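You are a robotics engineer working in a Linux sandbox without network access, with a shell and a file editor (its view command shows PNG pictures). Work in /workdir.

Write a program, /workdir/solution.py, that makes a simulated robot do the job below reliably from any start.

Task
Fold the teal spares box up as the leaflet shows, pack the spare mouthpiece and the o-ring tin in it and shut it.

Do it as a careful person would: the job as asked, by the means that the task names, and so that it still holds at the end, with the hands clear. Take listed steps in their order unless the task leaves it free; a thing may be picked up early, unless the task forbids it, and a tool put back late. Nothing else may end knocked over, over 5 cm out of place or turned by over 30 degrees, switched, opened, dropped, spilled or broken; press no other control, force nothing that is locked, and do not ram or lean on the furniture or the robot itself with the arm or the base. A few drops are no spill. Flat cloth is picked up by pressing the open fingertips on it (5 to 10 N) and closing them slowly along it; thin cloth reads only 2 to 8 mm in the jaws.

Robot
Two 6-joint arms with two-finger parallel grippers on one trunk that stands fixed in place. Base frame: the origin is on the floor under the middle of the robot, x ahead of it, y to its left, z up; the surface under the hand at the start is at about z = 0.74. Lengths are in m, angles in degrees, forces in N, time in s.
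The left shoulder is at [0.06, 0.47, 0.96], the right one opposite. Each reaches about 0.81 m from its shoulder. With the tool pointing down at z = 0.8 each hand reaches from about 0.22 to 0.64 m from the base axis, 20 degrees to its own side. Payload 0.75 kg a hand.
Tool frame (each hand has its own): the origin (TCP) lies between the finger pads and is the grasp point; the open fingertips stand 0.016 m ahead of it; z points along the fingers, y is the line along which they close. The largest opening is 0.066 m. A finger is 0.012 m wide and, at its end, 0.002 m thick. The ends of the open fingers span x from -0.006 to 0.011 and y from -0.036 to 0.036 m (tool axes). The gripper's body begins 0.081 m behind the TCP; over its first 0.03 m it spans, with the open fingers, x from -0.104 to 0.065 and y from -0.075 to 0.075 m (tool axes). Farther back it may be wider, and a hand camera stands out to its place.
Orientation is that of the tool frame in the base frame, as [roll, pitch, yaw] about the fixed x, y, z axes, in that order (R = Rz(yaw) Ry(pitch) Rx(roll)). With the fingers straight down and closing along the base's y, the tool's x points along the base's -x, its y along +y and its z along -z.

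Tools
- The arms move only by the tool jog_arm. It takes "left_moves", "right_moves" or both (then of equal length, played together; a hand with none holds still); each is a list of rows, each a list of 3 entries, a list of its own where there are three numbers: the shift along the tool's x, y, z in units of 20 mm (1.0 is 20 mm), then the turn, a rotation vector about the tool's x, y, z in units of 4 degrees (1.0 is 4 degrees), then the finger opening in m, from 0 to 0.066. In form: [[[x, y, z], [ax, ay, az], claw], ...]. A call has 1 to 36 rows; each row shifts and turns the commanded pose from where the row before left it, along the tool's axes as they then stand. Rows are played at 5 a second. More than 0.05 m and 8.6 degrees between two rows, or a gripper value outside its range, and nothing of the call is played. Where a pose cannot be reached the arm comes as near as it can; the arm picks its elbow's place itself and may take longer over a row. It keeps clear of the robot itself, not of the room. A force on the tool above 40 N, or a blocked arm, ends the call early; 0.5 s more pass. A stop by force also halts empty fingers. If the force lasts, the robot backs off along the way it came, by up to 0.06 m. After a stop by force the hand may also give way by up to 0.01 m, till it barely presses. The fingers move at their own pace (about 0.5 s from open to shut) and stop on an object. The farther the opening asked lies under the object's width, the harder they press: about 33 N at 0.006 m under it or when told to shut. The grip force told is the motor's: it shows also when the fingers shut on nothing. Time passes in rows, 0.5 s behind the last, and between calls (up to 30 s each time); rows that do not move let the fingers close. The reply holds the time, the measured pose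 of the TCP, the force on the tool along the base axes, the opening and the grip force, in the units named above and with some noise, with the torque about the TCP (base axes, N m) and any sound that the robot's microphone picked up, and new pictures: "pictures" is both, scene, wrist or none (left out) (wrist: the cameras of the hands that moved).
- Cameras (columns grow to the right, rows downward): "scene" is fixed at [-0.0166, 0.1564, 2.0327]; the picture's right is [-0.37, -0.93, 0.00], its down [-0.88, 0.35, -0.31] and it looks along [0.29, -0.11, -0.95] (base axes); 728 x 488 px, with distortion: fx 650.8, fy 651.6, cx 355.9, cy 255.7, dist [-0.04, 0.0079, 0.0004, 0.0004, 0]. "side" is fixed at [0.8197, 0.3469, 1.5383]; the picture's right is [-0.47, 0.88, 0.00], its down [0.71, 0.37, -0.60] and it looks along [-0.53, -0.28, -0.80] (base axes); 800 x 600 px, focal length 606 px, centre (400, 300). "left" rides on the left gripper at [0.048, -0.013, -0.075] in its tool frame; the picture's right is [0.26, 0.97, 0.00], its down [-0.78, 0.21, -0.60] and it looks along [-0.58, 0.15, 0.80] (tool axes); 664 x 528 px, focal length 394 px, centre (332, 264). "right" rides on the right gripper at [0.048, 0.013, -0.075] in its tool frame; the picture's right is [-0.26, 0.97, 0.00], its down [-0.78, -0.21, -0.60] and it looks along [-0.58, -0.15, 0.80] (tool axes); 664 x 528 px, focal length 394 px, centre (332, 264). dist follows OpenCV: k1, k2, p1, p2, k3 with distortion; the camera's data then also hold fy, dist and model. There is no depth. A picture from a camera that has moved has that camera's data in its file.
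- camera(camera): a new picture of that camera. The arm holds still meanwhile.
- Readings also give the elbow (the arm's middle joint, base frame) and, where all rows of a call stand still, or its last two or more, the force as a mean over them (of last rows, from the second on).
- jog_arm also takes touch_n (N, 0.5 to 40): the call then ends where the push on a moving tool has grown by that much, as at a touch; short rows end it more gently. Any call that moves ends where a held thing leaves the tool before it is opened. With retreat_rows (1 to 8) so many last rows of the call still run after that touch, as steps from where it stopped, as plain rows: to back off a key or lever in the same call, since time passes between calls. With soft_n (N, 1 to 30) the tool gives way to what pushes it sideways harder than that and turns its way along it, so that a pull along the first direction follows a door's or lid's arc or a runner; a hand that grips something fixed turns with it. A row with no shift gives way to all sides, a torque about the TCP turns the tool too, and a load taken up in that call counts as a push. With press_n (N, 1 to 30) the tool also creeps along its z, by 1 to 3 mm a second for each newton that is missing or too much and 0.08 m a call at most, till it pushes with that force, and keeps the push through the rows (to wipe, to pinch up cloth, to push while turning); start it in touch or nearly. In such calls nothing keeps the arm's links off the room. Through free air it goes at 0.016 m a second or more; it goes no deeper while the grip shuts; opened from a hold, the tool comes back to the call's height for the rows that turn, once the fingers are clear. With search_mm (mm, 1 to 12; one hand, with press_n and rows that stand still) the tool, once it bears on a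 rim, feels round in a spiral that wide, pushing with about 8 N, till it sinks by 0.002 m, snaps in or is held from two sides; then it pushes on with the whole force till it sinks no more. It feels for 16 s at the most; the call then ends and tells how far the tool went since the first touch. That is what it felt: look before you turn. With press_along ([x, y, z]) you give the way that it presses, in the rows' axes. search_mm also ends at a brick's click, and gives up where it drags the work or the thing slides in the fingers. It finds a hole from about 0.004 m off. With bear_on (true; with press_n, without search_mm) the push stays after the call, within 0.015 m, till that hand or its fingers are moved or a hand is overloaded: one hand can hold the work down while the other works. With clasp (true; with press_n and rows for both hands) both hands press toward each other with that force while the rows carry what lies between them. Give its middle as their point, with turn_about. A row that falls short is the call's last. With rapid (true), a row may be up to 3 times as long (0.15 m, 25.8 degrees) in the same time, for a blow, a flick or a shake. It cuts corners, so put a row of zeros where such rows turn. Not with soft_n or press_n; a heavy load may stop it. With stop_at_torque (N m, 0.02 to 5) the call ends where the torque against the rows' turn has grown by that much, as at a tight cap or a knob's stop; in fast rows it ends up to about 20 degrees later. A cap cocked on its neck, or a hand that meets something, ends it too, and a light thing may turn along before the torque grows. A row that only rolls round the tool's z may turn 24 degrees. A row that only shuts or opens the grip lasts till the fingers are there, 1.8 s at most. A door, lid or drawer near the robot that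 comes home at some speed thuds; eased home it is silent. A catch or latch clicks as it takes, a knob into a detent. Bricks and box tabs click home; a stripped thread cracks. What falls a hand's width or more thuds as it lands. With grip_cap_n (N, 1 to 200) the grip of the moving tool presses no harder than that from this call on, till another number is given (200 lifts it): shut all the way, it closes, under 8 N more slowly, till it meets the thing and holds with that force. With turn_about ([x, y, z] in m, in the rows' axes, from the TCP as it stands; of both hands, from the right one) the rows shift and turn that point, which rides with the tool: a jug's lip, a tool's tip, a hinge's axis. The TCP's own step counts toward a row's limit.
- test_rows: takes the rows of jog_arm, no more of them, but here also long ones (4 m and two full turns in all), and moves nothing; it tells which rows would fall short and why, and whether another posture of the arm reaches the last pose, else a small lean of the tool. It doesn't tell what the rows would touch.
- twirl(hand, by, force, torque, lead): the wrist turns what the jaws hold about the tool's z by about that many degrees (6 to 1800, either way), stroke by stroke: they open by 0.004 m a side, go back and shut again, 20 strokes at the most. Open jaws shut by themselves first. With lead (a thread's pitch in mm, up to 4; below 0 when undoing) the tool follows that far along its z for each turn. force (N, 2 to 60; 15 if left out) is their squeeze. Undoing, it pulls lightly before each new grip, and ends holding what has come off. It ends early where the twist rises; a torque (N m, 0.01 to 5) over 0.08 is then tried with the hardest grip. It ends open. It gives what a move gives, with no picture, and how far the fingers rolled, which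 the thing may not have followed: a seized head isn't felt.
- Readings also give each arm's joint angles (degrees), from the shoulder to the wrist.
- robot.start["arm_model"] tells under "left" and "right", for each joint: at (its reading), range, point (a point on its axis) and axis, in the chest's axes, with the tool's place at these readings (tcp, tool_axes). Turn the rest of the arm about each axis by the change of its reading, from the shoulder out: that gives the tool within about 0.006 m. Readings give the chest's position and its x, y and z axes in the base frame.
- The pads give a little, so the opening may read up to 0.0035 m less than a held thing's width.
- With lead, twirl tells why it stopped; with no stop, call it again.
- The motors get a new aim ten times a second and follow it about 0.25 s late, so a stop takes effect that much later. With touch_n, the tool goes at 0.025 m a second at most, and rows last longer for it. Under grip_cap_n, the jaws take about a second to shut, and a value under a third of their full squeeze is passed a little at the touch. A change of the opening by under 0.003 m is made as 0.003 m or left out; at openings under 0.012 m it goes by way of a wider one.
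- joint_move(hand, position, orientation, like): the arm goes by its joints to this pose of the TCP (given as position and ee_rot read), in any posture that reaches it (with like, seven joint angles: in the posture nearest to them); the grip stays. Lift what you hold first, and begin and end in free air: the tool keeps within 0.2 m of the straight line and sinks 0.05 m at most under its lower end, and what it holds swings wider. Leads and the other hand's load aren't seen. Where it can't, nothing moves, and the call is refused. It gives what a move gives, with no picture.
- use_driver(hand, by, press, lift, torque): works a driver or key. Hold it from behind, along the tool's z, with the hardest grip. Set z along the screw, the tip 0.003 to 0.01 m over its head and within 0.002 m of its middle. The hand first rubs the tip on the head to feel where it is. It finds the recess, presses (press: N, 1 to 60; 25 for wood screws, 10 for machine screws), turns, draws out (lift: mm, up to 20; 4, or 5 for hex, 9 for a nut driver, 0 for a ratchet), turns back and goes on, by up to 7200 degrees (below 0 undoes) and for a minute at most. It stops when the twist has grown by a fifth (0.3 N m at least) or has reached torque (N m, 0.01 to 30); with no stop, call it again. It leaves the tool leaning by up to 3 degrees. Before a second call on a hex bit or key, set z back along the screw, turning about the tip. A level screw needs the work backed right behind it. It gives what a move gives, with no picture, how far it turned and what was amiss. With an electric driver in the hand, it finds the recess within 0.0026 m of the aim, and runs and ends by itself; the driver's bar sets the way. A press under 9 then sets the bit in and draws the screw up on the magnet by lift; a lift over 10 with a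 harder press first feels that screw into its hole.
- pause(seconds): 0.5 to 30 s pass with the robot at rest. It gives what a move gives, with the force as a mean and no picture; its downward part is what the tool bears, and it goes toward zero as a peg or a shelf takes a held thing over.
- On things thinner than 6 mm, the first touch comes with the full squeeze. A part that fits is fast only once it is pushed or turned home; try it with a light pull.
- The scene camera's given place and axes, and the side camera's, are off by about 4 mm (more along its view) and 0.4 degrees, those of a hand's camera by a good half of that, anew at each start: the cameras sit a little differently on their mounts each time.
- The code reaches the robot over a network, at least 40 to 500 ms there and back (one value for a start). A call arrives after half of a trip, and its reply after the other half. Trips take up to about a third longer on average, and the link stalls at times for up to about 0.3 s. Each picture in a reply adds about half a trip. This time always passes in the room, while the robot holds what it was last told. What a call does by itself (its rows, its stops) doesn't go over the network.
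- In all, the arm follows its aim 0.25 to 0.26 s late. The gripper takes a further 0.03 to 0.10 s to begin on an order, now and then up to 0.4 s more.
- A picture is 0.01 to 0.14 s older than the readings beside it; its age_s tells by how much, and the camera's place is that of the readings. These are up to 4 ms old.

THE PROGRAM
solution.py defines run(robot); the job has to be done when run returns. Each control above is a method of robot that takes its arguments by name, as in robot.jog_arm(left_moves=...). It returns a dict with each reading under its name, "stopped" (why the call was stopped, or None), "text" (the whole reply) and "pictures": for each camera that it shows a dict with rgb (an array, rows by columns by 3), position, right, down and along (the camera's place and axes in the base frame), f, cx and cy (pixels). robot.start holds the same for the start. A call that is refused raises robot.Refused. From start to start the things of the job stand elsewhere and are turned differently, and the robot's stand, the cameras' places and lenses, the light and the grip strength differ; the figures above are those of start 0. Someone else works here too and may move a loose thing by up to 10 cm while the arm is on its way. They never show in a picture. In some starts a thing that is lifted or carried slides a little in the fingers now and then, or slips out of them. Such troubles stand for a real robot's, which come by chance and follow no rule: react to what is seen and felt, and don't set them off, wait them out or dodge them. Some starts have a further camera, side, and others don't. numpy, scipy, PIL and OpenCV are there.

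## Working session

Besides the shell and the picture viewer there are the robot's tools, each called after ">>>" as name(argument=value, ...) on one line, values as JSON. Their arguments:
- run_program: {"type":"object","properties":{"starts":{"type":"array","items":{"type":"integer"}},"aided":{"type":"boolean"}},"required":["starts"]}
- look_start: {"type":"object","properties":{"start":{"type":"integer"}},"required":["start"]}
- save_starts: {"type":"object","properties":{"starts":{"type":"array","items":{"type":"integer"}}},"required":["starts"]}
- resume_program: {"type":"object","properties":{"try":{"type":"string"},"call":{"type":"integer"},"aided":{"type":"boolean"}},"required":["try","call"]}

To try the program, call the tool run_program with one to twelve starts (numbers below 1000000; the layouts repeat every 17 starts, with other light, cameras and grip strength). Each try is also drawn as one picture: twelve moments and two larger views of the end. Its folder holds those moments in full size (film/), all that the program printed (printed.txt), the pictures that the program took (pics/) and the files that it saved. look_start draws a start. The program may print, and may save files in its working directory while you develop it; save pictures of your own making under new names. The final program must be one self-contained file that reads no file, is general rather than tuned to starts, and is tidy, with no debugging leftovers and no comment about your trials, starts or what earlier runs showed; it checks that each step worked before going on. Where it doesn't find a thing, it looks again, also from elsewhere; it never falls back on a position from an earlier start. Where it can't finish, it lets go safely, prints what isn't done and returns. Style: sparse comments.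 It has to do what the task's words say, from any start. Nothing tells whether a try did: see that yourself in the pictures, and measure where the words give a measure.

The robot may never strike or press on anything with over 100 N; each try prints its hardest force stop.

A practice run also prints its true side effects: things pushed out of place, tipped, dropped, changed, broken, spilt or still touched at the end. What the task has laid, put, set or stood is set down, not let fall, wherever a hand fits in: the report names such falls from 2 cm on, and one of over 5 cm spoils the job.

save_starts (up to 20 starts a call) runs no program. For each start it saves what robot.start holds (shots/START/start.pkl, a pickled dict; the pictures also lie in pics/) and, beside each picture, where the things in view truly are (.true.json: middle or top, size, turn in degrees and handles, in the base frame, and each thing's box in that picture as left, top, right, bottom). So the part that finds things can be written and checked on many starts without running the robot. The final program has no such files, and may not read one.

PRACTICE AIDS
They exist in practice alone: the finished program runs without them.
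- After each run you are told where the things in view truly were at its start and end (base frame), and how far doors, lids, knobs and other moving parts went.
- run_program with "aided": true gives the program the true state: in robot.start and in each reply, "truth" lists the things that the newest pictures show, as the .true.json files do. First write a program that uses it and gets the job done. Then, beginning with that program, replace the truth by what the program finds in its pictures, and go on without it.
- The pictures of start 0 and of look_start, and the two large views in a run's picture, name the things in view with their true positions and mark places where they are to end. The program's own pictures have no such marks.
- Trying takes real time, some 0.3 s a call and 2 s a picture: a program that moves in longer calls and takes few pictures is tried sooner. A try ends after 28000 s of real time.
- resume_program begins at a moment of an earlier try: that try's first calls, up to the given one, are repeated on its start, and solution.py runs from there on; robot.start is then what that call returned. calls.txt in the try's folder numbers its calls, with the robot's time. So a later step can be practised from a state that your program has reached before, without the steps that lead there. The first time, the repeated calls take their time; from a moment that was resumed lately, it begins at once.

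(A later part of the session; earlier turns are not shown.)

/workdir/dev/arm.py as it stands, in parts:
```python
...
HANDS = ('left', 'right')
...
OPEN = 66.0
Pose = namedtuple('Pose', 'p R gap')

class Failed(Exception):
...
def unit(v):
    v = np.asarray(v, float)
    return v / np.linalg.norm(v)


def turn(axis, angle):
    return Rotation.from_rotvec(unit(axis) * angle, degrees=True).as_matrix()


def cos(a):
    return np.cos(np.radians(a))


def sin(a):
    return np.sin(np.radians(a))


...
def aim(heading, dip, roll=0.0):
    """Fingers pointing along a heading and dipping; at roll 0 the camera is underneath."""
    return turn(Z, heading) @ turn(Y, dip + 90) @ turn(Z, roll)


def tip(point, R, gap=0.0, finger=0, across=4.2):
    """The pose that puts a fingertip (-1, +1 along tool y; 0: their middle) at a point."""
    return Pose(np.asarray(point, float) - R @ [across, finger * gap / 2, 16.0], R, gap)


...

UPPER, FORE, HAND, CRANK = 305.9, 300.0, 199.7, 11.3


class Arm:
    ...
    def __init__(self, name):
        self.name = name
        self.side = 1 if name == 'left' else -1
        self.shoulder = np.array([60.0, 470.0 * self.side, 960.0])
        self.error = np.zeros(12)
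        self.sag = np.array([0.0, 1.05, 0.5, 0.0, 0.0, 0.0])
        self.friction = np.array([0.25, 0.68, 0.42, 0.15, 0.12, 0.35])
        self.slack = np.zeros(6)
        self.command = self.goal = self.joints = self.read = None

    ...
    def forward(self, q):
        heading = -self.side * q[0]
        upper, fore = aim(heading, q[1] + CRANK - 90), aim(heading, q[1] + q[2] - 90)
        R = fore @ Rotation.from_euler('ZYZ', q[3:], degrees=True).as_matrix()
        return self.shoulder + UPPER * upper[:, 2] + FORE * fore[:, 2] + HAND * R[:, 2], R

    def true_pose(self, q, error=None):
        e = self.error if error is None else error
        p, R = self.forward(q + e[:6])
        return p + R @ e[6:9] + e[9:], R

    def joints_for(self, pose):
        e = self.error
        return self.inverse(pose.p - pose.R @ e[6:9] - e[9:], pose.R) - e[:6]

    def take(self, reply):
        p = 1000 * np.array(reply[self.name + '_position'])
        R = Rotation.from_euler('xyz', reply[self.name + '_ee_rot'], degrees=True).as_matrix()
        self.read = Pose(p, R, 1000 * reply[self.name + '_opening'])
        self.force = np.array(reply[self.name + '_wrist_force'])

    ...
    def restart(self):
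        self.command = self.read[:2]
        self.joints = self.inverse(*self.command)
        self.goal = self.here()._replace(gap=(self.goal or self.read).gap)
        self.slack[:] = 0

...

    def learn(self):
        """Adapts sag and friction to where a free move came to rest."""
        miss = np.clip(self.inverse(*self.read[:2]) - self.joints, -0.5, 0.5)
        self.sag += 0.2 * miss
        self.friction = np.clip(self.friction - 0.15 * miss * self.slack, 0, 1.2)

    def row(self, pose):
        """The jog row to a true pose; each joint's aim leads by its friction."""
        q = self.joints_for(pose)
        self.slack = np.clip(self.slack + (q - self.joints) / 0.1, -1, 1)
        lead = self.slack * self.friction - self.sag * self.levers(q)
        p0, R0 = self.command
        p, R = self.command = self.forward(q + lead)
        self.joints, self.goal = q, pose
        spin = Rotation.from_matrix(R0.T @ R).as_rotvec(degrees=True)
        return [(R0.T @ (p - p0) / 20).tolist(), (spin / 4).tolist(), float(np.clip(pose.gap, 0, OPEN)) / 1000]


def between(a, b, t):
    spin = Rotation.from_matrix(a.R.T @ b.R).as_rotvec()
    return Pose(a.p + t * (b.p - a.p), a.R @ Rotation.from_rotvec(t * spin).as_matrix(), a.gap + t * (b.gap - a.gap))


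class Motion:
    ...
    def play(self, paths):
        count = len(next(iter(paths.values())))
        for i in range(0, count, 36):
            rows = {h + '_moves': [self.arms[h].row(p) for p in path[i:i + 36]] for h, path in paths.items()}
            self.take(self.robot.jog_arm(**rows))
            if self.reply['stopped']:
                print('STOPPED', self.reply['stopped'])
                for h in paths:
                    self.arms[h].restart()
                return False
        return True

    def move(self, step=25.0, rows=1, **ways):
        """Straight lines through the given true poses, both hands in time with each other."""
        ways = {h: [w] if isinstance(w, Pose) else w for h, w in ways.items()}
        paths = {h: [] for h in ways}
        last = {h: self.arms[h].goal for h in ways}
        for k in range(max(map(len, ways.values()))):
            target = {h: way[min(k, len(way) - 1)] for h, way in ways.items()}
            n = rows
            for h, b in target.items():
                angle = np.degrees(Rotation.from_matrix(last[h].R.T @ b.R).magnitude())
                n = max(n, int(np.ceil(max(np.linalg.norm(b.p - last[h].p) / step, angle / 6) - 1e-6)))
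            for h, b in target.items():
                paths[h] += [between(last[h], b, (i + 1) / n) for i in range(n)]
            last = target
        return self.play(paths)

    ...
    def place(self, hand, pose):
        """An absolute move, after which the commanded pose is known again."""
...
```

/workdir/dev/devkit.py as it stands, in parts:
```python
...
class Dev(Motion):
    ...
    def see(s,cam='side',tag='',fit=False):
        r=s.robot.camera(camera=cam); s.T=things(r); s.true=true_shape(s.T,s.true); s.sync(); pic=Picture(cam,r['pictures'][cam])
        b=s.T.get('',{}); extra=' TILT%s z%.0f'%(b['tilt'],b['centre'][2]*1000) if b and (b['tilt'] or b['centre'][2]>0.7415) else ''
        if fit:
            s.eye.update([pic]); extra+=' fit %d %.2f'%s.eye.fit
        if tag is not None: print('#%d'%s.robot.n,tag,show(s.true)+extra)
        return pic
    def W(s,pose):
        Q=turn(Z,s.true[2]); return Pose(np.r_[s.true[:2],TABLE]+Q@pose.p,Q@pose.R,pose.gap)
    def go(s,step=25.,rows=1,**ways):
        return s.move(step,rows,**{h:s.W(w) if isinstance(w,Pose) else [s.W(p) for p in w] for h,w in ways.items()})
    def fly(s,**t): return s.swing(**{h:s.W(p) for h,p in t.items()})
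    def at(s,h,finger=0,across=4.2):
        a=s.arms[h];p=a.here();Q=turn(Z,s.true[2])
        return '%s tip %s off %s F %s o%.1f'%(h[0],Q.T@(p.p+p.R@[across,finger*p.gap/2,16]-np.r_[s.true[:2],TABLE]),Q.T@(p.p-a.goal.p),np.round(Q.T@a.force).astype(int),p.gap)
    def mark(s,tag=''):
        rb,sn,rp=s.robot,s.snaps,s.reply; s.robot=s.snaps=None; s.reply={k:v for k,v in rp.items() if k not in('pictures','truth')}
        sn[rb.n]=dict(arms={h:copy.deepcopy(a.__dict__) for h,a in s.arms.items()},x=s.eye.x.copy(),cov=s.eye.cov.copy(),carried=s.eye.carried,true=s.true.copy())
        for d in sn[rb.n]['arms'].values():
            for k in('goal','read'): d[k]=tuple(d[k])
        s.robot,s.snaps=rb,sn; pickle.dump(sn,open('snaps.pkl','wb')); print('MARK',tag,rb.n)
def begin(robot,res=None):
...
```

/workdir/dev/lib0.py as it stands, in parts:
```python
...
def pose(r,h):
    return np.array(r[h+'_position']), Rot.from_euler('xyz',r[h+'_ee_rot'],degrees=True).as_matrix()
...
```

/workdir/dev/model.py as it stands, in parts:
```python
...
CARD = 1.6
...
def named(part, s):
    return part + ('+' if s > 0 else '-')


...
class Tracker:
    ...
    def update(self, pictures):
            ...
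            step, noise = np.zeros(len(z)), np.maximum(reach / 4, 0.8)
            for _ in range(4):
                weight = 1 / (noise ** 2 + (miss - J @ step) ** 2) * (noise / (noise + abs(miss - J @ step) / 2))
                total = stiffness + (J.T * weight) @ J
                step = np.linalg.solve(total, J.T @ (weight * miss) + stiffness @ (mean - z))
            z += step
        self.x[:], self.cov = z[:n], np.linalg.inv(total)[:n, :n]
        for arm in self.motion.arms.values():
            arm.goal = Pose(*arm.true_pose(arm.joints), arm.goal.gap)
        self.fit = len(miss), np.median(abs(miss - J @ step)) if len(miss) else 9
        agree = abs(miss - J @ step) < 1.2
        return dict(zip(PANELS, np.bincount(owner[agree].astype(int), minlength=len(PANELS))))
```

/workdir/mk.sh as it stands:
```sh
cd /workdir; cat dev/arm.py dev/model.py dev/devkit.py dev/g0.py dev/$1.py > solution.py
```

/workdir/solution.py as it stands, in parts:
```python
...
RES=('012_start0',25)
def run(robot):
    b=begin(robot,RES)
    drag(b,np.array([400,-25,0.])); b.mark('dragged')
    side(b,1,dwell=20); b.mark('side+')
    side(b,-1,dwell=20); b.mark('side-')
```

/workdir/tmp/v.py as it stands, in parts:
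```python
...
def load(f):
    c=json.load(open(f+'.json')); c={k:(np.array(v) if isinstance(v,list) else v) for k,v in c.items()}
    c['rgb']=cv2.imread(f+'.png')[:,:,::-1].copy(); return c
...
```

```bash
cd /workdir
python3 - <<'E'
s=open('dev/arm.py').read()
s=s.replace("Pose = namedtuple('Pose', 'p R gap')","Pose = namedtuple('Pose', 'p R gap push', defaults=[np.zeros(3)])")
s=s.replace('''def tip(point, R, gap=0.0, finger=0, across=4.2):''','''def tip(point, R, gap=0.0, finger=0, across=4.2, push=(0, 0, 0)):''')
s=s.replace('''finger * gap / 2, 16.0], R, gap)''','''finger * gap / 2, 16.0], R, gap,
                np.asarray(push, float))''')
s=s.replace("UPPER, FORE, HAND, CRANK = 305.9, 300.0, 199.7, 11.3","UPPER, FORE, HAND, CRANK = 305.9, 300.0, 199.7, 11.3\nSTIFFNESS = np.array([60.0, 175.0, 150.0, 45.0, 100.0, 30.0])")
s=s.replace('''        q = self.joints_for(pose)
        self.slack = np.clip(self.slack + (q - self.joints) / 0.1, -1, 1)
''','''        q = self.joints_for(pose)
        bend = self.bend(q, pose.push)
        self.slack = np.clip(self.slack + (q + bend - self.joints - self.bent) / 0.1, -1, 1)
''')
s=s.replace("self.forward(q + lead)","self.forward(q + bend + lead)").replace("self.joints, self.goal = q, pose\n","self.joints, self.bent, self.goal = q, bend, pose\n")
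s=s.replace("        self.slack = np.zeros(6)\n","        self.slack, self.bent = np.zeros(6), np.zeros(6)\n")
s=s.replace('''    def learn(self):''','''    def bend(self, q, push):
        """How far the soft joints' aims must lie ahead for the fingertips to push with that force."""
        if not push.any():
            return np.zeros(6)
        ends = [p + 16 * R[:, 2] for p, R in map(self.forward, np.vstack([q, q + 0.01 * np.eye(6)]))]
        return np.degrees((np.array(ends[1:]) - ends[0]) / np.radians(0.01) / 1000 @ push / STIFFNESS)

    def learn(self):''')
s=s.replace('''    return Pose(a.p + t * (b.p - a.p), a.R @ Rotation.from_rotvec(t * spin).as_matrix(), a.gap + t * (b.gap - a.gap))''','''    return Pose(a.p + t * (b.p - a.p), a.R @ Rotation.from_rotvec(t * spin).as_matrix(),
                a.gap + t * (b.gap - a.gap), a.push + t * (b.push - a.push))''')
s=s.replace('''max(np.linalg.norm(b.p - last[h].p) / step, angle / 6) - 1e-6)))''','''max(np.linalg.norm(b.p - last[h].p) / step, angle / 6,
                                               np.linalg.norm(b.push - last[h].push) / 5) - 1e-6)))''')
s=s.replace('''                print('STOPPED', self.reply['stopped'])
                for h in paths:
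                    self.arms[h].restart()
                return False''','''                raise Failed(self.reply['stopped'])''')
open('dev/arm.py','w').write(s)
s=open('dev/model.py').read()
s=s.replace("arm.goal = Pose(*arm.true_pose(arm.joints), arm.goal.gap)","arm.goal = Pose(*arm.true_pose(arm.joints), *arm.goal[2:])")
open('dev/model.py','w').write(s)
s=open('dev/devkit.py').read()
s=s.replace("Q@pose.R,pose.gap)","Q@pose.R,pose.gap,Q@pose.push)")
s+='''def run(robot):
    try: main(robot)
    except Failed as e: print('FAILED',e)
'''
open('dev/devkit.py','w').write(s)
E
cat > dev/g0.py <<'E'
SIDE={'left':1,'right':-1}
CORNER=9.3
def survey(b):
    for h,s in SIDE.items(): b.place(h,b.W(tip([0,s*200,200],aim(-90*s,55),OPEN)))
    b.see('scene',None,True)
    for h,s in SIDE.items():
        for p,R in [([0,s*80,150],aim(-90*s,55)),([70,s*40,70],aim(-90*s,50,-10*s)),([-60,s*40,70],aim(-90*s,50,10*s)),([0,s*60,90],aim(-90*s,40,-90*s)),([0,s*60,90],aim(-90*s,85,-90*s))]:
            b.fly(**{h:tip(p,R,OPEN)}); b.see(h,None,True)
        b.fly(**{h:tip([0,s*150,120],aim(-90*s,55),OPEN)})
def drag(b,target,mu=0.4,N=6):
    P=lambda h,w,f=(0,0,0):tip([0,SIDE[h]*100,CARD+w],aim(-90*SIDE[h],55),0,0,CORNER,f)
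    b.fly(**{h:P(h,30) for h in HANDS}); b.go(**{h:[P(h,4),P(h,-1),P(h,-1,(0,0,-N))] for h in HANDS},step=8)
    a=b.true[:3].copy(); n=int(max(np.linalg.norm(target[:2]-a[:2])/6,abs(target[2]-a[2])/2))+1; way={h:[] for h in HANDS}
    for t in np.arange(1,n+1)/n:
        b.true[:3]=a+t*(target-a)
        for h in HANDS:
            p=b.W(P(h,-1,(0,0,-N))); d=p.p-(way[h][-1].p if way[h] else b.arms[h].goal.p); way[h].append(p._replace(push=p.push+mu*N*unit(d)))
    b.move(**way); b.see('side','dragged '+b.at('left',0,CORNER)+b.at('right',0,CORNER))
    b.go(**{h:[P(h,-1),P(h,30)] for h in HANDS}); b.see('side','dragged')
E
cat > dev/f3.py <<'E'
RES=('012_start0',25)
def main(robot):
    b=begin(robot,RES)
    drag(b,np.array([400,-25,0.])); b.mark('dragged')
    s=1
    H=lambda w,f=(0,0,0):tip([-30*s,0,CARD+w],aim(-90,50),0,0,CORNER,f)
    b.go(left=H(25))
    for roll,F,steps in((10,3,2),(10,5,2),(10,8,2),(10,8,8),(0,5,2),(25,5,2)):
        R=turn(Y,roll*s)@aim(90,50); v=0
        P=lambda u,w,f=(0,0,0):tip([s*u,v,w],R,OPEN,-s,CORNER,f)
        b.go(right=[P(145,40),P(143,15),P(140,3)],left=H(3)); b.go(right=[P(139,-1.5),P(135,-1.5),P(135,-1.5,(-s*F,0,0))],left=[H(-1),H(-1,(0,0,-12)),H(-1,(s*F*.7,0,-12))],step=3)
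        print(roll,F,steps,b.at('right',-s,CORNER),b.at('left',0,CORNER))
        b.go(right=[P(81+54*cos(a),54*sin(a)-1,(-s*F*cos(a),0,-F*sin(a)+.5)) for a in np.linspace(0,11,steps+1)[1:]]); b.see('side','   lift '+b.at('right',-s,CORNER))
        b.go(right=[P(135,12),P(145,15)],left=[H(-1,(0,0,-12)),H(-1),H(5)]); b.see('side','   free')
E
sh mk.sh f3
```

```text
(no output)
```

>>> resume_program(try="012_start0", call=25, aided=true)

```text
start 0: the program ran to its end; ended at 99 s after 43 calls; force stops 0; side effects: none; picture: runs/014_start0/film.png
truly, at the start (base frame, m): teal spares box middle [0.359, -0.031, 0.741], turned -12.0 degrees; spare mouthpiece middle [0.379, 0.291, 0.749], turned 10.0 degrees; teal spares box inside top [0.359, -0.029, 0.742], turned -12.0 degrees; o-ring tin middle [0.393, -0.251, 0.748], turned -88.0 degrees; teal spares box lid middle [0.395, 0.135, 0.741], turned to -0.0 degrees (shut 90.0, open 0.0); teal spares box lid flap middle [0.412, 0.212, 0.741], turned to -0.0 degrees (shut 90.0, open 0.0); teal spares box left lid wing middle [0.301, 0.159, 0.741], turned to 0.0 degrees (shut 90.0, open 0.0); teal spares box back wall middle [0.378, 0.054, 0.741], turned to -0.0 degrees (shut 90.0, open 0.0); teal spares box right lid wing middle [0.491, 0.118, 0.741], turned to 0.0 degrees (shut 90.0, open 0.0); teal spares box inner wall middle [0.328, -0.172, 0.741], turned to -0.0 degrees (shut 90.0, open 0.0); teal spares box wall top middle [0.334, -0.144, 0.741], turned to -0.0 degrees (shut 90.0, open 0.0); teal spares box left back ear middle [0.272, 0.076, 0.741], turned to 0.0 degrees (shut 90.0, open 0.0); teal spares box front wall middle [0.341, -0.115, 0.741], turned to -0.0 degrees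 (shut 90.0, open 0.0); teal spares box right front ear middle [0.446, -0.138, 0.741], turned to -0.0 degrees (shut 90.0, open 0.0); teal spares box right back ear middle [0.483, 0.031, 0.741], turned to 0.0 degrees (shut 90.0, open 0.0); teal spares box left front ear middle [0.235, -0.092, 0.741], turned to -0.0 degrees (shut 90.0, open 0.0)
truly, at the end (base frame, m): teal spares box middle [0.4, -0.026, 0.741], turned -5.0 degrees; spare mouthpiece middle [0.379, 0.291, 0.749], turned 10.0 degrees; teal spares box inside top [0.4, -0.024, 0.742], turned -5.0 degrees; o-ring tin middle [0.393, -0.251, 0.748], turned -88.0 degrees; teal spares box right side middle [0.508, -0.035, 0.741], turned to 0.0 degrees (shut 90.0, open 0.0); teal spares box left side middle [0.293, -0.016, 0.741], turned to 0.1 degrees (shut 90.0, open 0.0); teal spares box back wall middle [0.408, 0.061, 0.741], turned to 0.0 degrees (shut 90.0, open 0.0); teal spares box right front ear middle [0.5, -0.121, 0.741], turned to 0.0 degrees (shut 90.0, open 0.0); teal spares box front wall middle [0.392, -0.112, 0.741], turned to 0.2 degrees (shut 90.0, open 0.0); teal spares box right back ear middle [0.515, 0.05, 0.741], turned to 0.2 degrees (shut 90.0, open 0.0); teal spares box left back ear middle [0.301, 0.07, 0.741], turned to 0.1 degrees (shut 90.0, open 0.0); teal spares box left front ear middle [0.285, -0.102, 0.741], turned to 0.0 degrees (shut 90.0, open 0.0); teal spares box wall top middle [0.39, -0.141, 0.741], turned to 0.7 degrees (shut 90.0, open 0.0); teal spares box inner wall middle [0.387, -0.17, 0.742], turned to -0.0 degrees (shut 90.0, open 0.0); teal spares box lid middle [0.415, 0.143, 0.741], turned to -0.0 degrees (shut 90.0, open 0.0); teal spares box left lid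 wing middle [0.319, 0.155, 0.741], turned to 0.4 degrees (shut 90.0, open 0.0)
truly, parts that move: teal spares box lid turns from 90 (shut) to 0 (open) degrees: -0 at the start, -0.1 to 0.3 on the way, -0 at the end; teal spares box lid flap turns from 90 (shut) to 0 (open) degrees: -0 at the start, -0 to -0 on the way, -0 at the end; teal spares box left lid wing turns from 90 (shut) to 0 (open) degrees: 0 at the start, 0 to 0.4 on the way, 0.4 at the end; teal spares box back wall turns from 90 (shut) to 0 (open) degrees: -0 at the start, -0 to 0.1 on the way, 0 at the end; teal spares box right lid wing turns from 90 (shut) to 0 (open) degrees: 0 at the start, 0 to 0.2 on the way, 0.2 at the end; teal spares box inner wall turns from 90 (shut) to 0 (open) degrees: -0 at the start, -0 to -0 on the way, -0 at the end; teal spares box wall top turns from 90 (shut) to 0 (open) degrees: -0 at the start, -0 to 0.7 on the way, 0.7 at the end; teal spares box left back ear turns from 90 (shut) to 0 (open) degrees: 0 at the start, 0 to 0.1 on the way, 0.1 at the end
#29 dragged l tip [  5.2 103.9   1.4] off [5.1 4.  0.8] F [ 0 -3  6] o0.0r tip [ -2.3 -98.6   0.4] off [-2.3  1.5 -0.2] F [-6 -3 11] o0.0 [400.6 -22.3 -3.3] 
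#31 dragged [400.6 -22.4 -3.3] 
MARK dragged 31
10 3 2 r tip [135.9  -1.8  -0.8] off [ 0.8 -1.7  0.6] F [8 4 2] o65.9 l tip [-31.7  -2.    1.3] off [-1.8 -1.9  0.7] F [-4  0 15] o0.0
#36    lift r tip [134.2  -2.1   5.6] off [ 0.1 -2.  -3.9] F [10  3 -2] o65.9 [400.7 -22.6 -3.3] S+7
#38    free [400.9 -23.3 -3.1] 
10 5 2 r tip [135.9  -1.3  -0.7] off [ 0.9 -1.3  0.7] F [8 2 5] o65.9 l tip [-31.1  -1.3   1.5] off [-1.2 -1.2  0.9] F [-6  0 12] o0.0
#42    lift r tip [133.9  -1.7   6.2] off [-0.2 -1.6 -3.2] F [12  4 -2] o65.9 [401.1 -23.4 -3.3] S+7
#44    free [400.8 -23.5 -3.3] 
10 8 2 r tip [135.6  -1.4  -0.8] off [ 0.6 -1.4  0.5] F [ 9 -2  4] o65.9 l tip [-31.1  -0.7   1.5] off [-1.2 -0.7  0.9] F [-10   0  12] o0.0
#48    lift r tip [134.2  -2.9   5.1] off [ 0.  -2.8 -4.5] F [15  4 -2] o65.9 [401.1 -24.4 -3.9] S+7
#50    free [401.0 -25.2 -3.9] 
10 8 8 r tip [135.5  -0.8  -1. ] off [ 0.5 -0.9  0.4] F [11 -1  6] o65.9 l tip [-30.7   0.3   1.6] off [-0.8  0.2  1. ] F [-8  1 11] o0.0
#54    lift r tip [132.5  -4.4   2.9] off [-1.6 -4.1 -6.6] F [11  1 -1] o65.9 [399.6 -25.3 -5.2] S+4
#56    free [398.8 -25.2 -5.2] 
0 5 2 r tip [136.2  -0.6   0.2] off [ 1.6 -0.4  1.7] F [ 7 -1  6] o65.2 l tip [-30.6   0.6   1.5] off [-0.6  0.5  0.9] F [-8  2 13] o0.0
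#60    lift r tip [113.3  10.3   1. ] off [-20.2   9.1  -7.8] F [ 4  1 -1] o65.9 [398.8 -25.2 -5.1] 
#62    free [399.0 -25.9 -5.0] 
25 5 2 r tip [137.   -1.3  -0.3] off [ 1.9 -1.3  1.1] F [11  1  5] o65.9 l tip [-29.8  -0.1   1.5] off [ 0.2 -0.2  0.9] F [-6  1 13] o0.0
#66    lift r tip [129.5  -1.4   6.3] off [-4.3 -1.3 -2.9] F [ 5  1 -4] o65.9 [399.9 -25.4 -5.1] 
#68    free [400.3 -25.6 -5.1]
```

```bash
cd /workdir; cat >> dev/g0.py <<'E'
def park(b):
    b.fly(**{h:tip([0,s*110,130],aim(-90*s,55),OPEN) for h,s in SIDE.items()})
def side(b,s,F=5,top=138,dwell=0,up=32):
    R=turn(Y,10*s)@aim(90,50); n=named('side',s)
    H=lambda w,f=(0,0,0):tip([-35*s,0,CARD+w],aim(-90,50),0,0,CORNER,f)
    P=lambda u,w,f=(0,0,0),gap=OPEN:tip([s*u,0,w],R,gap,-s,CORNER,f)
    def arc(a,r,pre=0,lift=0,gap=OPEN): return P(81+r*cos(a),r*sin(a)-1,(-s*(pre*cos(a)+lift*sin(a)),0,lift*cos(a)-pre*sin(a)),gap)
    b.fly(right=tip([s*145,-60,100],R,OPEN,-s)); b.go(right=P(145,40),left=H(30))
    for k in range(3):
        b.go(right=[P(143,15),P(140,3)],left=H(3)); b.go(right=[P(139,-1.5),P(135,-1.5),P(135,-1.5,(-s*F,0,0))],left=[H(-1),H(-1,(0,0,-12)),H(-1,(s*F*.7,0,-12))],step=3)
        b.go(right=[arc(a,54,F,1+a/20) for a in np.linspace(0,up,5)[1:]]); b.see('side','   lift '+b.at('right',-s,CORNER))
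        b.go(right=[P(135,32),P(145,25)],left=H(-1,(0,0,-12))); b.see('side','   free')
        if b.eye[n]>2.5: break
    b.go(right=[P(143,10),P(141,2)]); b.go(right=[P(139,-1),P(132,-1),P(126,0),P(121,6)],step=5); b.see('side','   under '+b.at('right',-s,CORNER))
    b.go(right=[arc(a,42,0,2,np.interp(a,[60,100],[66,35])) for a in np.linspace(25,top,12)]); b.see('side','   top '+b.at('right',-s,CORNER))
    if dwell: b.robot.pause(seconds=dwell)
    b.go(right=[P(60,55,gap=35),P(70,90,gap=35)],left=[H(-1),H(40)]); park(b); b.see('side','rest')
E
cat > dev/f3.py <<'E'
RES=('014_start0',31)
def main(robot):
    b=begin(robot,RES)
    side(b,1,5,dwell=20); b.mark('side+')
    side(b,-1,4,dwell=20); b.mark('side-')
E
sh mk.sh f3
```

```text
(no output)
```

>>> resume_program(try="014_start0", call=31, aided=true)

```text
start 0: the program ran to its end; ended at 144 s after 40 calls; force stops 0; side effects: none; picture: runs/015_start0/film.png
truly, at the start (base frame, m): teal spares box middle [0.359, -0.031, 0.741], turned -12.0 degrees; spare mouthpiece middle [0.379, 0.291, 0.749], turned 10.0 degrees; teal spares box inside top [0.359, -0.029, 0.742], turned -12.0 degrees; o-ring tin middle [0.393, -0.251, 0.748], turned -88.0 degrees; teal spares box lid middle [0.395, 0.135, 0.741], turned to -0.0 degrees (shut 90.0, open 0.0); teal spares box lid flap middle [0.412, 0.212, 0.741], turned to -0.0 degrees (shut 90.0, open 0.0); teal spares box left lid wing middle [0.301, 0.159, 0.741], turned to 0.0 degrees (shut 90.0, open 0.0); teal spares box back wall middle [0.378, 0.054, 0.741], turned to -0.0 degrees (shut 90.0, open 0.0); teal spares box right lid wing middle [0.491, 0.118, 0.741], turned to 0.0 degrees (shut 90.0, open 0.0); teal spares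 box inner wall middle [0.328, -0.172, 0.741], turned to -0.0 degrees (shut 90.0, open 0.0); teal spares box wall top middle [0.334, -0.144, 0.741], turned to -0.0 degrees (shut 90.0, open 0.0); teal spares box left back ear middle [0.272, 0.076, 0.741], turned to 0.0 degrees (shut 90.0, open 0.0); teal spares box front wall middle [0.341, -0.115, 0.741], turned to -0.0 degrees (shut 90.0, open 0.0); teal spares box right front ear middle [0.446, -0.138, 0.741], turned to -0.0 degrees (shut 90.0, open 0.0); teal spares box right back ear middle [0.483, 0.031, 0.741], turned to 0.0 degrees (shut 90.0, open 0.0); teal spares box left front ear middle [0.235, -0.092, 0.741], turned to -0.0 degrees (shut 90.0, open 0.0)
truly, at the end (base frame, m): teal spares box middle [0.41, -0.013, 0.741], turned -2.0 degrees; spare mouthpiece middle [0.379, 0.291, 0.749], turned 10.0 degrees; teal spares box inside top [0.41, -0.012, 0.742], turned -2.0 degrees; o-ring tin middle [0.393, -0.251, 0.748], turned -88.0 degrees; teal spares box left front ear middle [0.323, -0.096, 0.768], turned to -0.5 degrees (shut 90.0, open 0.0); teal spares box left back ear middle [0.329, 0.076, 0.768], turned to -0.5 degrees (shut 90.0, open 0.0); teal spares box wall top middle [0.405, -0.129, 0.741], turned to 0.6 degrees (shut 90.0, open 0.0); teal spares box inner wall middle [0.404, -0.158, 0.741], turned to -0.0 degrees (shut 90.0, open 0.0); teal spares box back wall middle [0.413, 0.074, 0.741], turned to 0.0 degrees (shut 90.0, open 0.0); teal spares box front wall middle [0.407, -0.1, 0.741], turned to -0.0 degrees (shut 90.0, open 0.0); teal spares box right back ear middle [0.498, 0.07, 0.768], turned to -0.8 degrees (shut 90.0, open 0.0); teal spares box lid middle [0.417, 0.157,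 0.741], turned to 0.0 degrees (shut 90.0, open 0.0); teal spares box right front ear middle [0.491, -0.103, 0.768], turned to -0.8 degrees (shut 90.0, open 0.0); teal spares box left lid wing middle [0.319, 0.164, 0.741], turned to 0.4 degrees (shut 90.0, open 0.0); teal spares box left side middle [0.326, -0.01, 0.768], turned to 84.4 degrees (shut 90.0, open 0.0); teal spares box right lid wing middle [0.514, 0.156, 0.741], turned to 0.1 degrees (shut 90.0, open 0.0)
truly, parts that move: teal spares box lid turns from 90 (shut) to 0 (open) degrees: -0 at the start, -0.1 to 0.3 on the way, 0 at the end; teal spares box lid flap turns from 90 (shut) to 0 (open) degrees: -0 at the start, -0 to -0 on the way, -0 at the end; teal spares box left lid wing turns from 90 (shut) to 0 (open) degrees: 0 at the start, 0 to 0.4 on the way, 0.4 at the end; teal spares box back wall turns from 90 (shut) to 0 (open) degrees: -0 at the start, -0 to 0.1 on the way, 0 at the end; teal spares box right lid wing turns from 90 (shut) to 0 (open) degrees: 0 at the start, 0 to 0.2 on the way, 0.1 at the end; teal spares box inner wall turns from 90 (shut) to 0 (open) degrees: -0 at the start, -0 to -0 on the way, -0 at the end; teal spares box wall top turns from 90 (shut) to 0 (open) degrees: -0 at the start, -0 to 0.7 on the way, 0.6 at the end; teal spares box left back ear turns from 90 (shut) to 0 (open) degrees: 0 at the start, -7.9 to 0.1 on the way, -0.5 at the end
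#37    lift r tip [127.   -0.7  27.9] off [ 0.1 -0.7  0. ] F [7 1 1] o65.9 [401.3 -22.7 -3.1] S+32
#39    free [401.3 -22.7 -3.1] S+10
#42    under r tip [130.2  -5.    8.1] off [ 9.  -4.4  1.8] F [ 9  6 -2] o65.9 [401.3 -22.7 -3.1] S+20
#44    top r tip [50.4 -1.6 26.6] off [ 0.4 -1.5 -0.5] F [7 5 0] o35.3 [401.1 -22.6 -3.2] S+140 F+-3 B+-3
#48 rest [399.9 -22.7 -3.5] S+84 F+-1 B+-1
MARK side+ 48
#54    lift r tip [-105.7   -5.1   28.2] off [20.7 -6.6  0.8] F [-1  0 -3] o65.9 [399.4 -22.3 -3.4] S+84 F+-1 B+-1
#56    free [397.2 -19.9 -3.5] S+84 F+-1 B+-1
#60    lift r tip [-125.1    1.7   28.5] off [1.7 1.4 0.8] F [-6 -2  1] o65.9 [397.0 -18.8 -3.6] S+84 F+-1 B+-1 S-33
#62    free [395.5 -17.1 -3.6] S+84 F+-1 B+-1 S-10
#65    under r tip [-130.8    2.7    2.5] off [-9.8  3.4 -3.4] F [-3  1 -2] o65.9 [395.4 -16.7 -3.7] S+84 F+-1 B+-1 S-14
#67    top r tip [-49.2  -0.4  27.7] off [ 0.8 -0.5  0.5] F [-3 -3  5] o35.3 [396.0 -16.0 -4.0] S+84 F+-1 B+-1 S-139 F--2 B--2
#71 rest [410.0 -13.0 -2.2] S+84 F+-1 B+-1 S-84
MARK side- 71
```

```bash
cd /workdir
python3 - <<'E'
s=open('dev/g0.py').read()
s=s.replace('''    b.go(right=[P(143,10),P(141,2)]); b.go(right=[P(139,-1),P(132,-1),P(126,0),P(121,6)],step=5); b.see('side','   under '+b.at('right',-s,CORNER))
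    b.go(right=[arc(a,42,0,2,np.interp(a,[60,100],[66,35])) for a in np.linspace(25,top,12)]); b.see''','''    b.go(right=[P(143,10),P(141,2)])
    b.go(right=[P(139,-.5)]+[P(79+54*cos(a),54*sin(a)-np.interp(a,[10,60],[10,12]),(-s*2,0,1.5*(a>10))) for a in range(10,71,12)]+[arc(a,42,0,2,np.interp(a,[80,110],[66,35])) for a in np.linspace(84,top,6)]); b.see''')
s=s.replace("b.go(right=[P(60,55,gap=35),P(70,90,gap=35)],left=[H(-1),H(40)]); park(b)","b.go(right=[arc(115,42,gap=45),arc(90,42,gap=66),P(100,42),P(100,90)]); b.go(left=[H(-1),H(70)]); park(b)")
s+='''
def ear(b,s,e,top=150,dwell=0,w=18,r=42):
    # e=-1 front, +1 back
    h,o=('right','left') if e<0 else ('left','right'); n=named('front ear' if e<0 else 'back ear',s)
    H=lambda w,f=(0,0,0):tip([0,-e*90,CARD+w],aim(e*90,55),0,0,CORNER,f)
    def P(a,r=r,w=w,f=0):
        R=aim(-e*(90+s*np.interp(a,[0,150],[30,-40])),52)
        return tip([s*(83-r*sin(a)),e*(57.2+r*cos(a)),w],R,0,0,4.2,(-s*f*cos(a),-e*f*sin(a),0))
    b.fly(**{h:P(-25,w=85),o:H(30)}); b.go(**{h:P(-25),o:[H(3)]}); b.go(**{o:[H(-1),H(-1,(0,0,-14))]},step=4)
    b.go(**{h:[P(a,f=np.interp(a,[0,150],[.3,1.3])) for a in np.linspace(-15,top-7,15)]}); b.see('side','   top '+b.at(h))
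    if dwell: b.robot.pause(seconds=dwell)
    b.go(**{h:[P(a) for a in np.linspace(top-20,55,7)]+[P(55,w=85)]}); b.go(**{o:[H(-1),H(40)]}); b.see('side',n)
'''
open('dev/g0.py','w').write(s)
E
cat > dev/f3.py <<'E'
RES=('015_start0',71)
def main(robot):
    b=begin(robot,RES)
    for e in(-1,1):
        for s in(1,-1): ear(b,s,e)
        park(b); b.mark('ears')
    b.see('scene')
E
sh mk.sh f3
```

```text
(no output)
```

>>> resume_program(try="015_start0", call=71, aided=true)

```text
start 0: the program ran to its end; ended at 206 s after 35 calls; force stops 0; side effects: none; picture: runs/016_start0/film.png
truly, at the start (base frame, m): teal spares box middle [0.359, -0.031, 0.741], turned -12.0 degrees; spare mouthpiece middle [0.379, 0.291, 0.749], turned 10.0 degrees; teal spares box inside top [0.359, -0.029, 0.742], turned -12.0 degrees; o-ring tin middle [0.393, -0.251, 0.748], turned -88.0 degrees; teal spares box lid middle [0.395, 0.135, 0.741], turned to -0.0 degrees (shut 90.0, open 0.0); teal spares box lid flap middle [0.412, 0.212, 0.741], turned to -0.0 degrees (shut 90.0, open 0.0); teal spares box left lid wing middle [0.301, 0.159, 0.741], turned to 0.0 degrees (shut 90.0, open 0.0); teal spares box back wall middle [0.378, 0.054, 0.741], turned to -0.0 degrees (shut 90.0, open 0.0); teal spares box right lid wing middle [0.491, 0.118, 0.741], turned to 0.0 degrees (shut 90.0, open 0.0); teal spares box inner wall middle [0.328, -0.172, 0.741], turned to -0.0 degrees (shut 90.0, open 0.0); teal spares box wall top middle [0.334, -0.144, 0.741], turned to -0.0 degrees (shut 90.0, open 0.0); teal spares box left back ear middle [0.272, 0.076, 0.741], turned to 0.0 degrees (shut 90.0, open 0.0); teal spares box front wall middle [0.341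, -0.115, 0.741], turned to -0.0 degrees (shut 90.0, open 0.0); teal spares box right front ear middle [0.446, -0.138, 0.741], turned to -0.0 degrees (shut 90.0, open 0.0); teal spares box right back ear middle [0.483, 0.031, 0.741], turned to 0.0 degrees (shut 90.0, open 0.0); teal spares box left front ear middle [0.235, -0.092, 0.741], turned to -0.0 degrees (shut 90.0, open 0.0)
truly, at the end (base frame, m): teal spares box middle [0.41, -0.013, 0.741], turned -2.0 degrees; spare mouthpiece middle [0.379, 0.291, 0.749], turned 10.0 degrees; teal spares box inside top [0.41, -0.012, 0.742], turned -2.0 degrees; o-ring tin middle [0.393, -0.251, 0.748], turned -88.0 degrees; teal spares box right front ear middle [0.468, -0.08, 0.774], turned to 75.4 degrees (shut 90.0, open 0.0); teal spares box left front ear middle [0.348, -0.074, 0.774], turned to 78.7 degrees (shut 90.0, open 0.0); teal spares box right back ear middle [0.474, 0.048, 0.774], turned to 75.7 degrees (shut 90.0, open 0.0); teal spares box left back ear middle [0.353, 0.052, 0.774], turned to 78.3 degrees (shut 90.0, open 0.0); teal spares box wall top middle [0.405, -0.129, 0.741], turned to 1.0 degrees (shut 90.0, open 0.0); teal spares box inner wall middle [0.404, -0.158, 0.742], turned to 0.5 degrees (shut 90.0, open 0.0); teal spares box front wall middle [0.406, -0.1, 0.741], turned to 0.2 degrees (shut 90.0, open 0.0); teal spares box back wall middle [0.414, 0.073, 0.741], turned to -0.1 degrees (shut 90.0, open 0.0); teal spares box lid middle [0.417, 0.156, 0.741], turned to 0.1 degrees (shut 90.0, open 0.0); teal spares box right lid wing middle [0.515, 0.155, 0.741], turned to 0.1 degrees (shut 90.0, open 0.0); teal spares box left lid wing middle [0.32, 0.163, 0.741], turned to 0.4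 degrees (shut 90.0, open 0.0); teal spares box left side middle [0.323, -0.01, 0.767], turned to 76.1 degrees (shut 90.0, open 0.0)
truly, parts that move: teal spares box lid turns from 90 (shut) to 0 (open) degrees: -0 at the start, -0.1 to 0.4 on the way, 0.1 at the end; teal spares box lid flap turns from 90 (shut) to 0 (open) degrees: -0 at the start, -0 to -0 on the way, -0 at the end; teal spares box left lid wing turns from 90 (shut) to 0 (open) degrees: 0 at the start, 0 to 0.4 on the way, 0.4 at the end; teal spares box back wall turns from 90 (shut) to 0 (open) degrees: -0 at the start, -0.7 to 0.4 on the way, -0.1 at the end; teal spares box right lid wing turns from 90 (shut) to 0 (open) degrees: 0 at the start, 0 to 0.2 on the way, 0.1 at the end; teal spares box inner wall turns from 90 (shut) to 0 (open) degrees: -0 at the start, -0 to 0.5 on the way, 0.5 at the end; teal spares box wall top turns from 90 (shut) to 0 (open) degrees: -0 at the start, -0 to 1 on the way, 1 at the end; teal spares box left back ear turns from 90 (shut) to 0 (open) degrees: 0 at the start, -7.9 to 154.1 on the way, 78.3 at the end
#76    top r tip [ 57.7 -22.7  18.9] off [0.1 0.9 0.9] F [-3 -2  2] o0.0 [409.8 -13.3 -2.2] FW-1 S+75 F+148 B+-1 S-84
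#79 front ear+ [409.3 -13.3 -2.2] S+75 F+76 B+-1 S-84
#84    top r tip [-62.7 -22.1  17.6] off [-4.8  1.6 -0.4] F [-3 -3  2] o0.0 [409.7 -13.3 -2.3] FW-1 WT1 S+75 F+75 B+-1 S-75 F-154
#87 front ear- [409.8 -13.4 -2.2] FW-1 WT1 S+75 F+75 B+-1 S-75 F-79
MARK ears 88
#93    top l tip [57.3 22.1 18.5] off [-0.3 -1.4  0.5] F [-4  3  1] o0.0 [409.8 -13.6 -2.3] WT1 S+75 F+75 B+149 S-75 F-79
#96 back ear+ [409.6 -13.3 -2.3] WT1 S+75 F+75 B+76 S-75 F-79
#101    top l tip [-63.4  20.5  16.6] off [-5.6 -3.2 -1.4] F [-4  3  2] o0.0 [409.9 -13.5 -2.5] WT1 S+75 F+75 B+76 S-76 F-79 B-154
#104 back ear- [410.1 -13.5 -2.5] WT1 S+75 F+75 B+76 S-76 F-79 B-78
MARK ears 105
#106  [410.2 -13.3 -2.4] WT1 S+75 F+75 B+76 S-76 F-79 B-78
```

```bash
cd /workdir; cat > tmp/crop.py <<'E'
import sys,cv2,numpy as np,glob,json,os
# crop.py run cols scale ids...   (crops side/scene pictures round the box)
run=glob.glob('/workdir/runs/%s_*'%sys.argv[1])[0]; cols=int(sys.argv[2]); sc=float(sys.argv[3]); o=[]
for k in sys.argv[4:]:
    f=sorted(glob.glob(run+'/pics/%03d_*.png'%int(k)))[0] if k.isdigit() else sorted(glob.glob(run+'/'+k))[0]
    im=cv2.imread(f)
    if 'side' in f or 'scene' in f:
        c=json.load(open(f[:-4]+'.json')); q=(np.array([0.40,0.0,0.79])-c['position'])@np.c_[c['right'],c['down'],c['along']]
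        x,y=int(c['f']*q[0]/q[2]+c['cx']),int(c['f']*q[1]/q[2]+c['cy']); r=int(c['f']*0.22/q[2])
        im=cv2.copyMakeBorder(im,300,300,300,300,0)[300+y-int(r*.8):300+y+int(r*.8),300+x-r:300+x+r]
    im=cv2.resize(im,(int(400*sc),int(320*sc)),interpolation=cv2.INTER_CUBIC); cv2.putText(im,os.path.basename(f)[:-4],(4,16),0,0.5,(0,0,255),1); o.append(im)
while len(o)%cols: o.append(o[0]*0)
cv2.imwrite('/workdir/tmp/a.png',np.vstack([np.hstack(o[i:i+cols]) for i in range(0,len(o),cols)]))
E
ls runs/016_start0/pics | grep png | tr '\n' ' '; python3 tmp/crop.py 016 2 1.4 76 101 104 106
```

```text
093_side.png 099_side.png 103_side.png 109_side.png 112_side.png 119_side.png 123_side.png 128_side.png 132_side.png 134_scene.png Traceback (most recent call last):
  File "/workdir/tmp/crop.py", line 5, in <module>
    f=sorted(glob.glob(run+'/pics/%03d_*.png'%int(k)))[0] if k.isdigit() else sorted(glob.glob(run+'/'+k))[0]
      ~~~~~~~~~~~~~~~~~~~~~~~~~~~~~~~~~~~~~~~~~~~~~~~~^^^
IndexError: list index out of range
```

```bash
cd /workdir; sed -i "s|f=sorted(glob.glob(run+'/pics/%03d_\*.png'%int(k)))\[0\] if k.isdigit()|f=sorted(glob.glob(run+'/pics/*.png'))[int(k)] if k.lstrip('-').isdigit()|" tmp/crop.py; tail -3 runs/016_start0/calls.txt; python3 tmp/crop.py 016 2 1.4 0 6 -2 -1
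```

```text
104 204.3 s camera
105 206.1 s jog_arm
106 206.2 s camera
```

View /workdir/tmp/a.png

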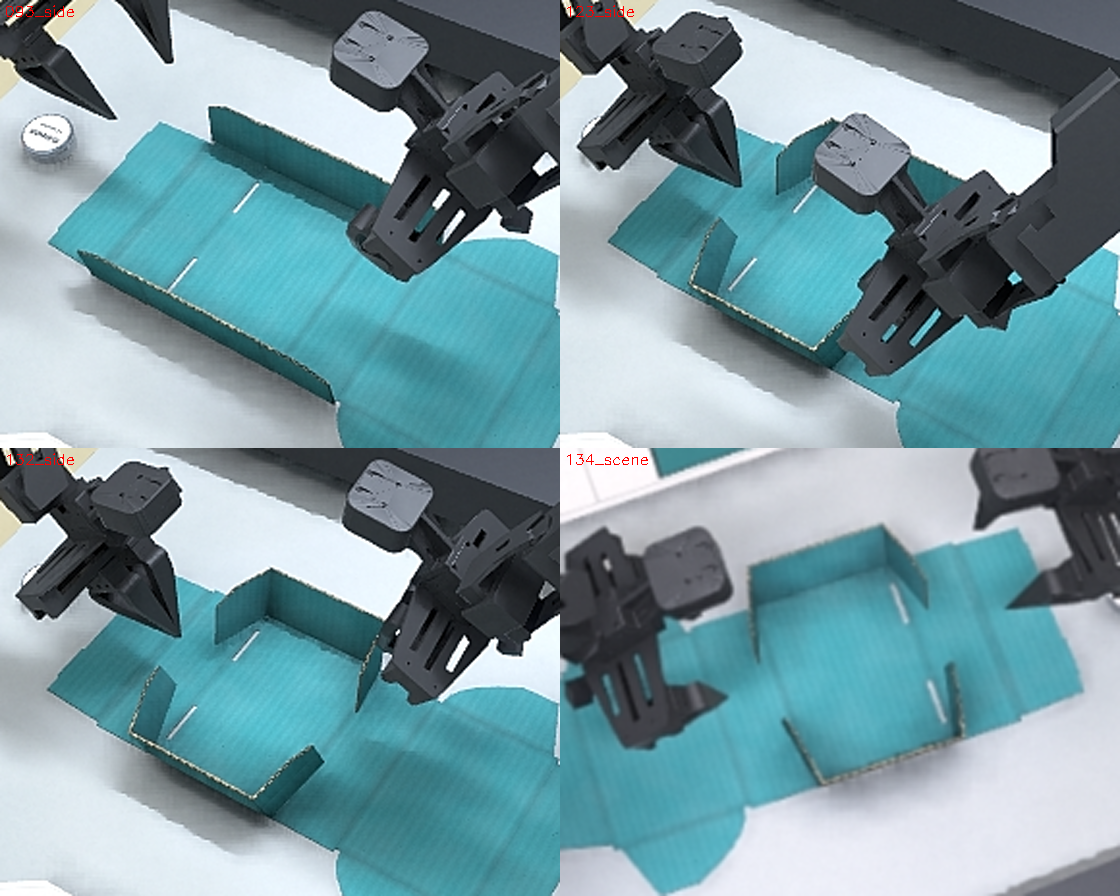

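```bash
cd /workdir
cat >> dev/g0.py <<'E'
def e2(a): return np.array([0,-cos(a),sin(a)])
def front(b,F=4):
    H=lambda w,f=(0,0,0):tip([0,40,CARD+w],aim(-90,48),0,0,CORNER,f)
    R=aim(90,78,90)
    P=lambda v,w,f=(0,0,0):tip([0,v,w],R,OPEN,-1,4.2,f)
    b.fly(right=P(-182,50),left=H(80))
    for k in range(3):
        b.go(right=[P(-180,15),P(-177,3)],left=H(3)); b.go(right=[P(-176,-1.5),P(-171.5,-1.5),P(-171.5,-1.5,(0,F,0))],left=[H(-1),H(-1,(0,0,-12)),H(-1,(0,-F*.7,-12))],step=3); print(b.at('right',-1))
        b.go(right=[P(-116-55.5*cos(a),55.5*sin(a)-1,-F*e2(a)+(0.5+a/60)*e2(a+90)) for a in np.linspace(0,55,7)[1:]]); b.see('side','   lift '+b.at('right',-1))
        b.go(right=[P(-165,52),P(-182,45)],left=H(-1,(0,0,-12))); b.see('side','   free')
        if b.eye['top']+b.eye['inner']>8: break
def roll(b):
    H=lambda w,f=(0,0,0):tip([0,40,CARD+w],aim(-90,48),0,0,CORNER,f)
    def U(f,be,r): return np.array([0,-59.6,.8])+54.1*e2(f)+4.6*e2(f+be/2)+r*e2(f+be)-1.2*e2(f+be+90)
    def one(f,be,r,dip,gap,F=0): return tip(U(f,be,r),aim(90,dip,90),gap,1,4.2,F*e2(f+be+90))
    def two(f,be,r,rl,F=0):
        u=U(f,be,r); l=np.array([0,-59.6,.8])+rl*e2(f)-1.2*e2(f+90); d=u-l
        return tip(u,aim(90,np.degrees(np.arctan2(d[1],d[2])),90),np.linalg.norm(d),1,4.2,(0,F,-F))
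    b.go(right=[tip([0,-190,40],aim(90,45,90),0),tip([0,-180,4],aim(90,45,90),0)])
    b.go(right=[tip([0,-165,3],aim(90,45,90),0),one(8,18,46,42,0,.3),one(18,25,45,40,0,.4),one(30,35,44,38,0,.5)],step=8); b.see('side','   30/35 '+b.at('right',1))
    b.go(right=[one(45,45,42,38,10,.7),one(60,55,40,40,25,.9)],step=8); b.see('side','   60/55 '+b.at('right',1))
    b.go(right=[one(73,62,39,44,40,1),two(85,70,38,40,1)],step=8); b.see('side','   85/70 '+b.at('right',1)); b.mark('85/70')
    for be,rl in((90,40),(110,38),(130,36),(150,30),(168,22)):
        b.go(right=two(91,be,36,rl,1),step=6,rows=3); b.see('side','   %d '%be+b.at('right',1))
    g=tip([0,-57.3,19],aim(90,88,90),0,0,4.2,(0,0,-1)); b.go(right=g,rows=3); b.see('side','   shut '+b.at('right',1))
    b.go(right=g._replace(gap=30),rows=2); b.see('side','   open '+b.at('right',1))
E
cat > dev/f3.py <<'E'
RES=('016_start0',105)
def main(robot):
    b=begin(robot,RES)
    front(b); b.mark('front'); roll(b); b.mark('rolled')
E
sh mk.sh f3
```

```text
(no output)
```

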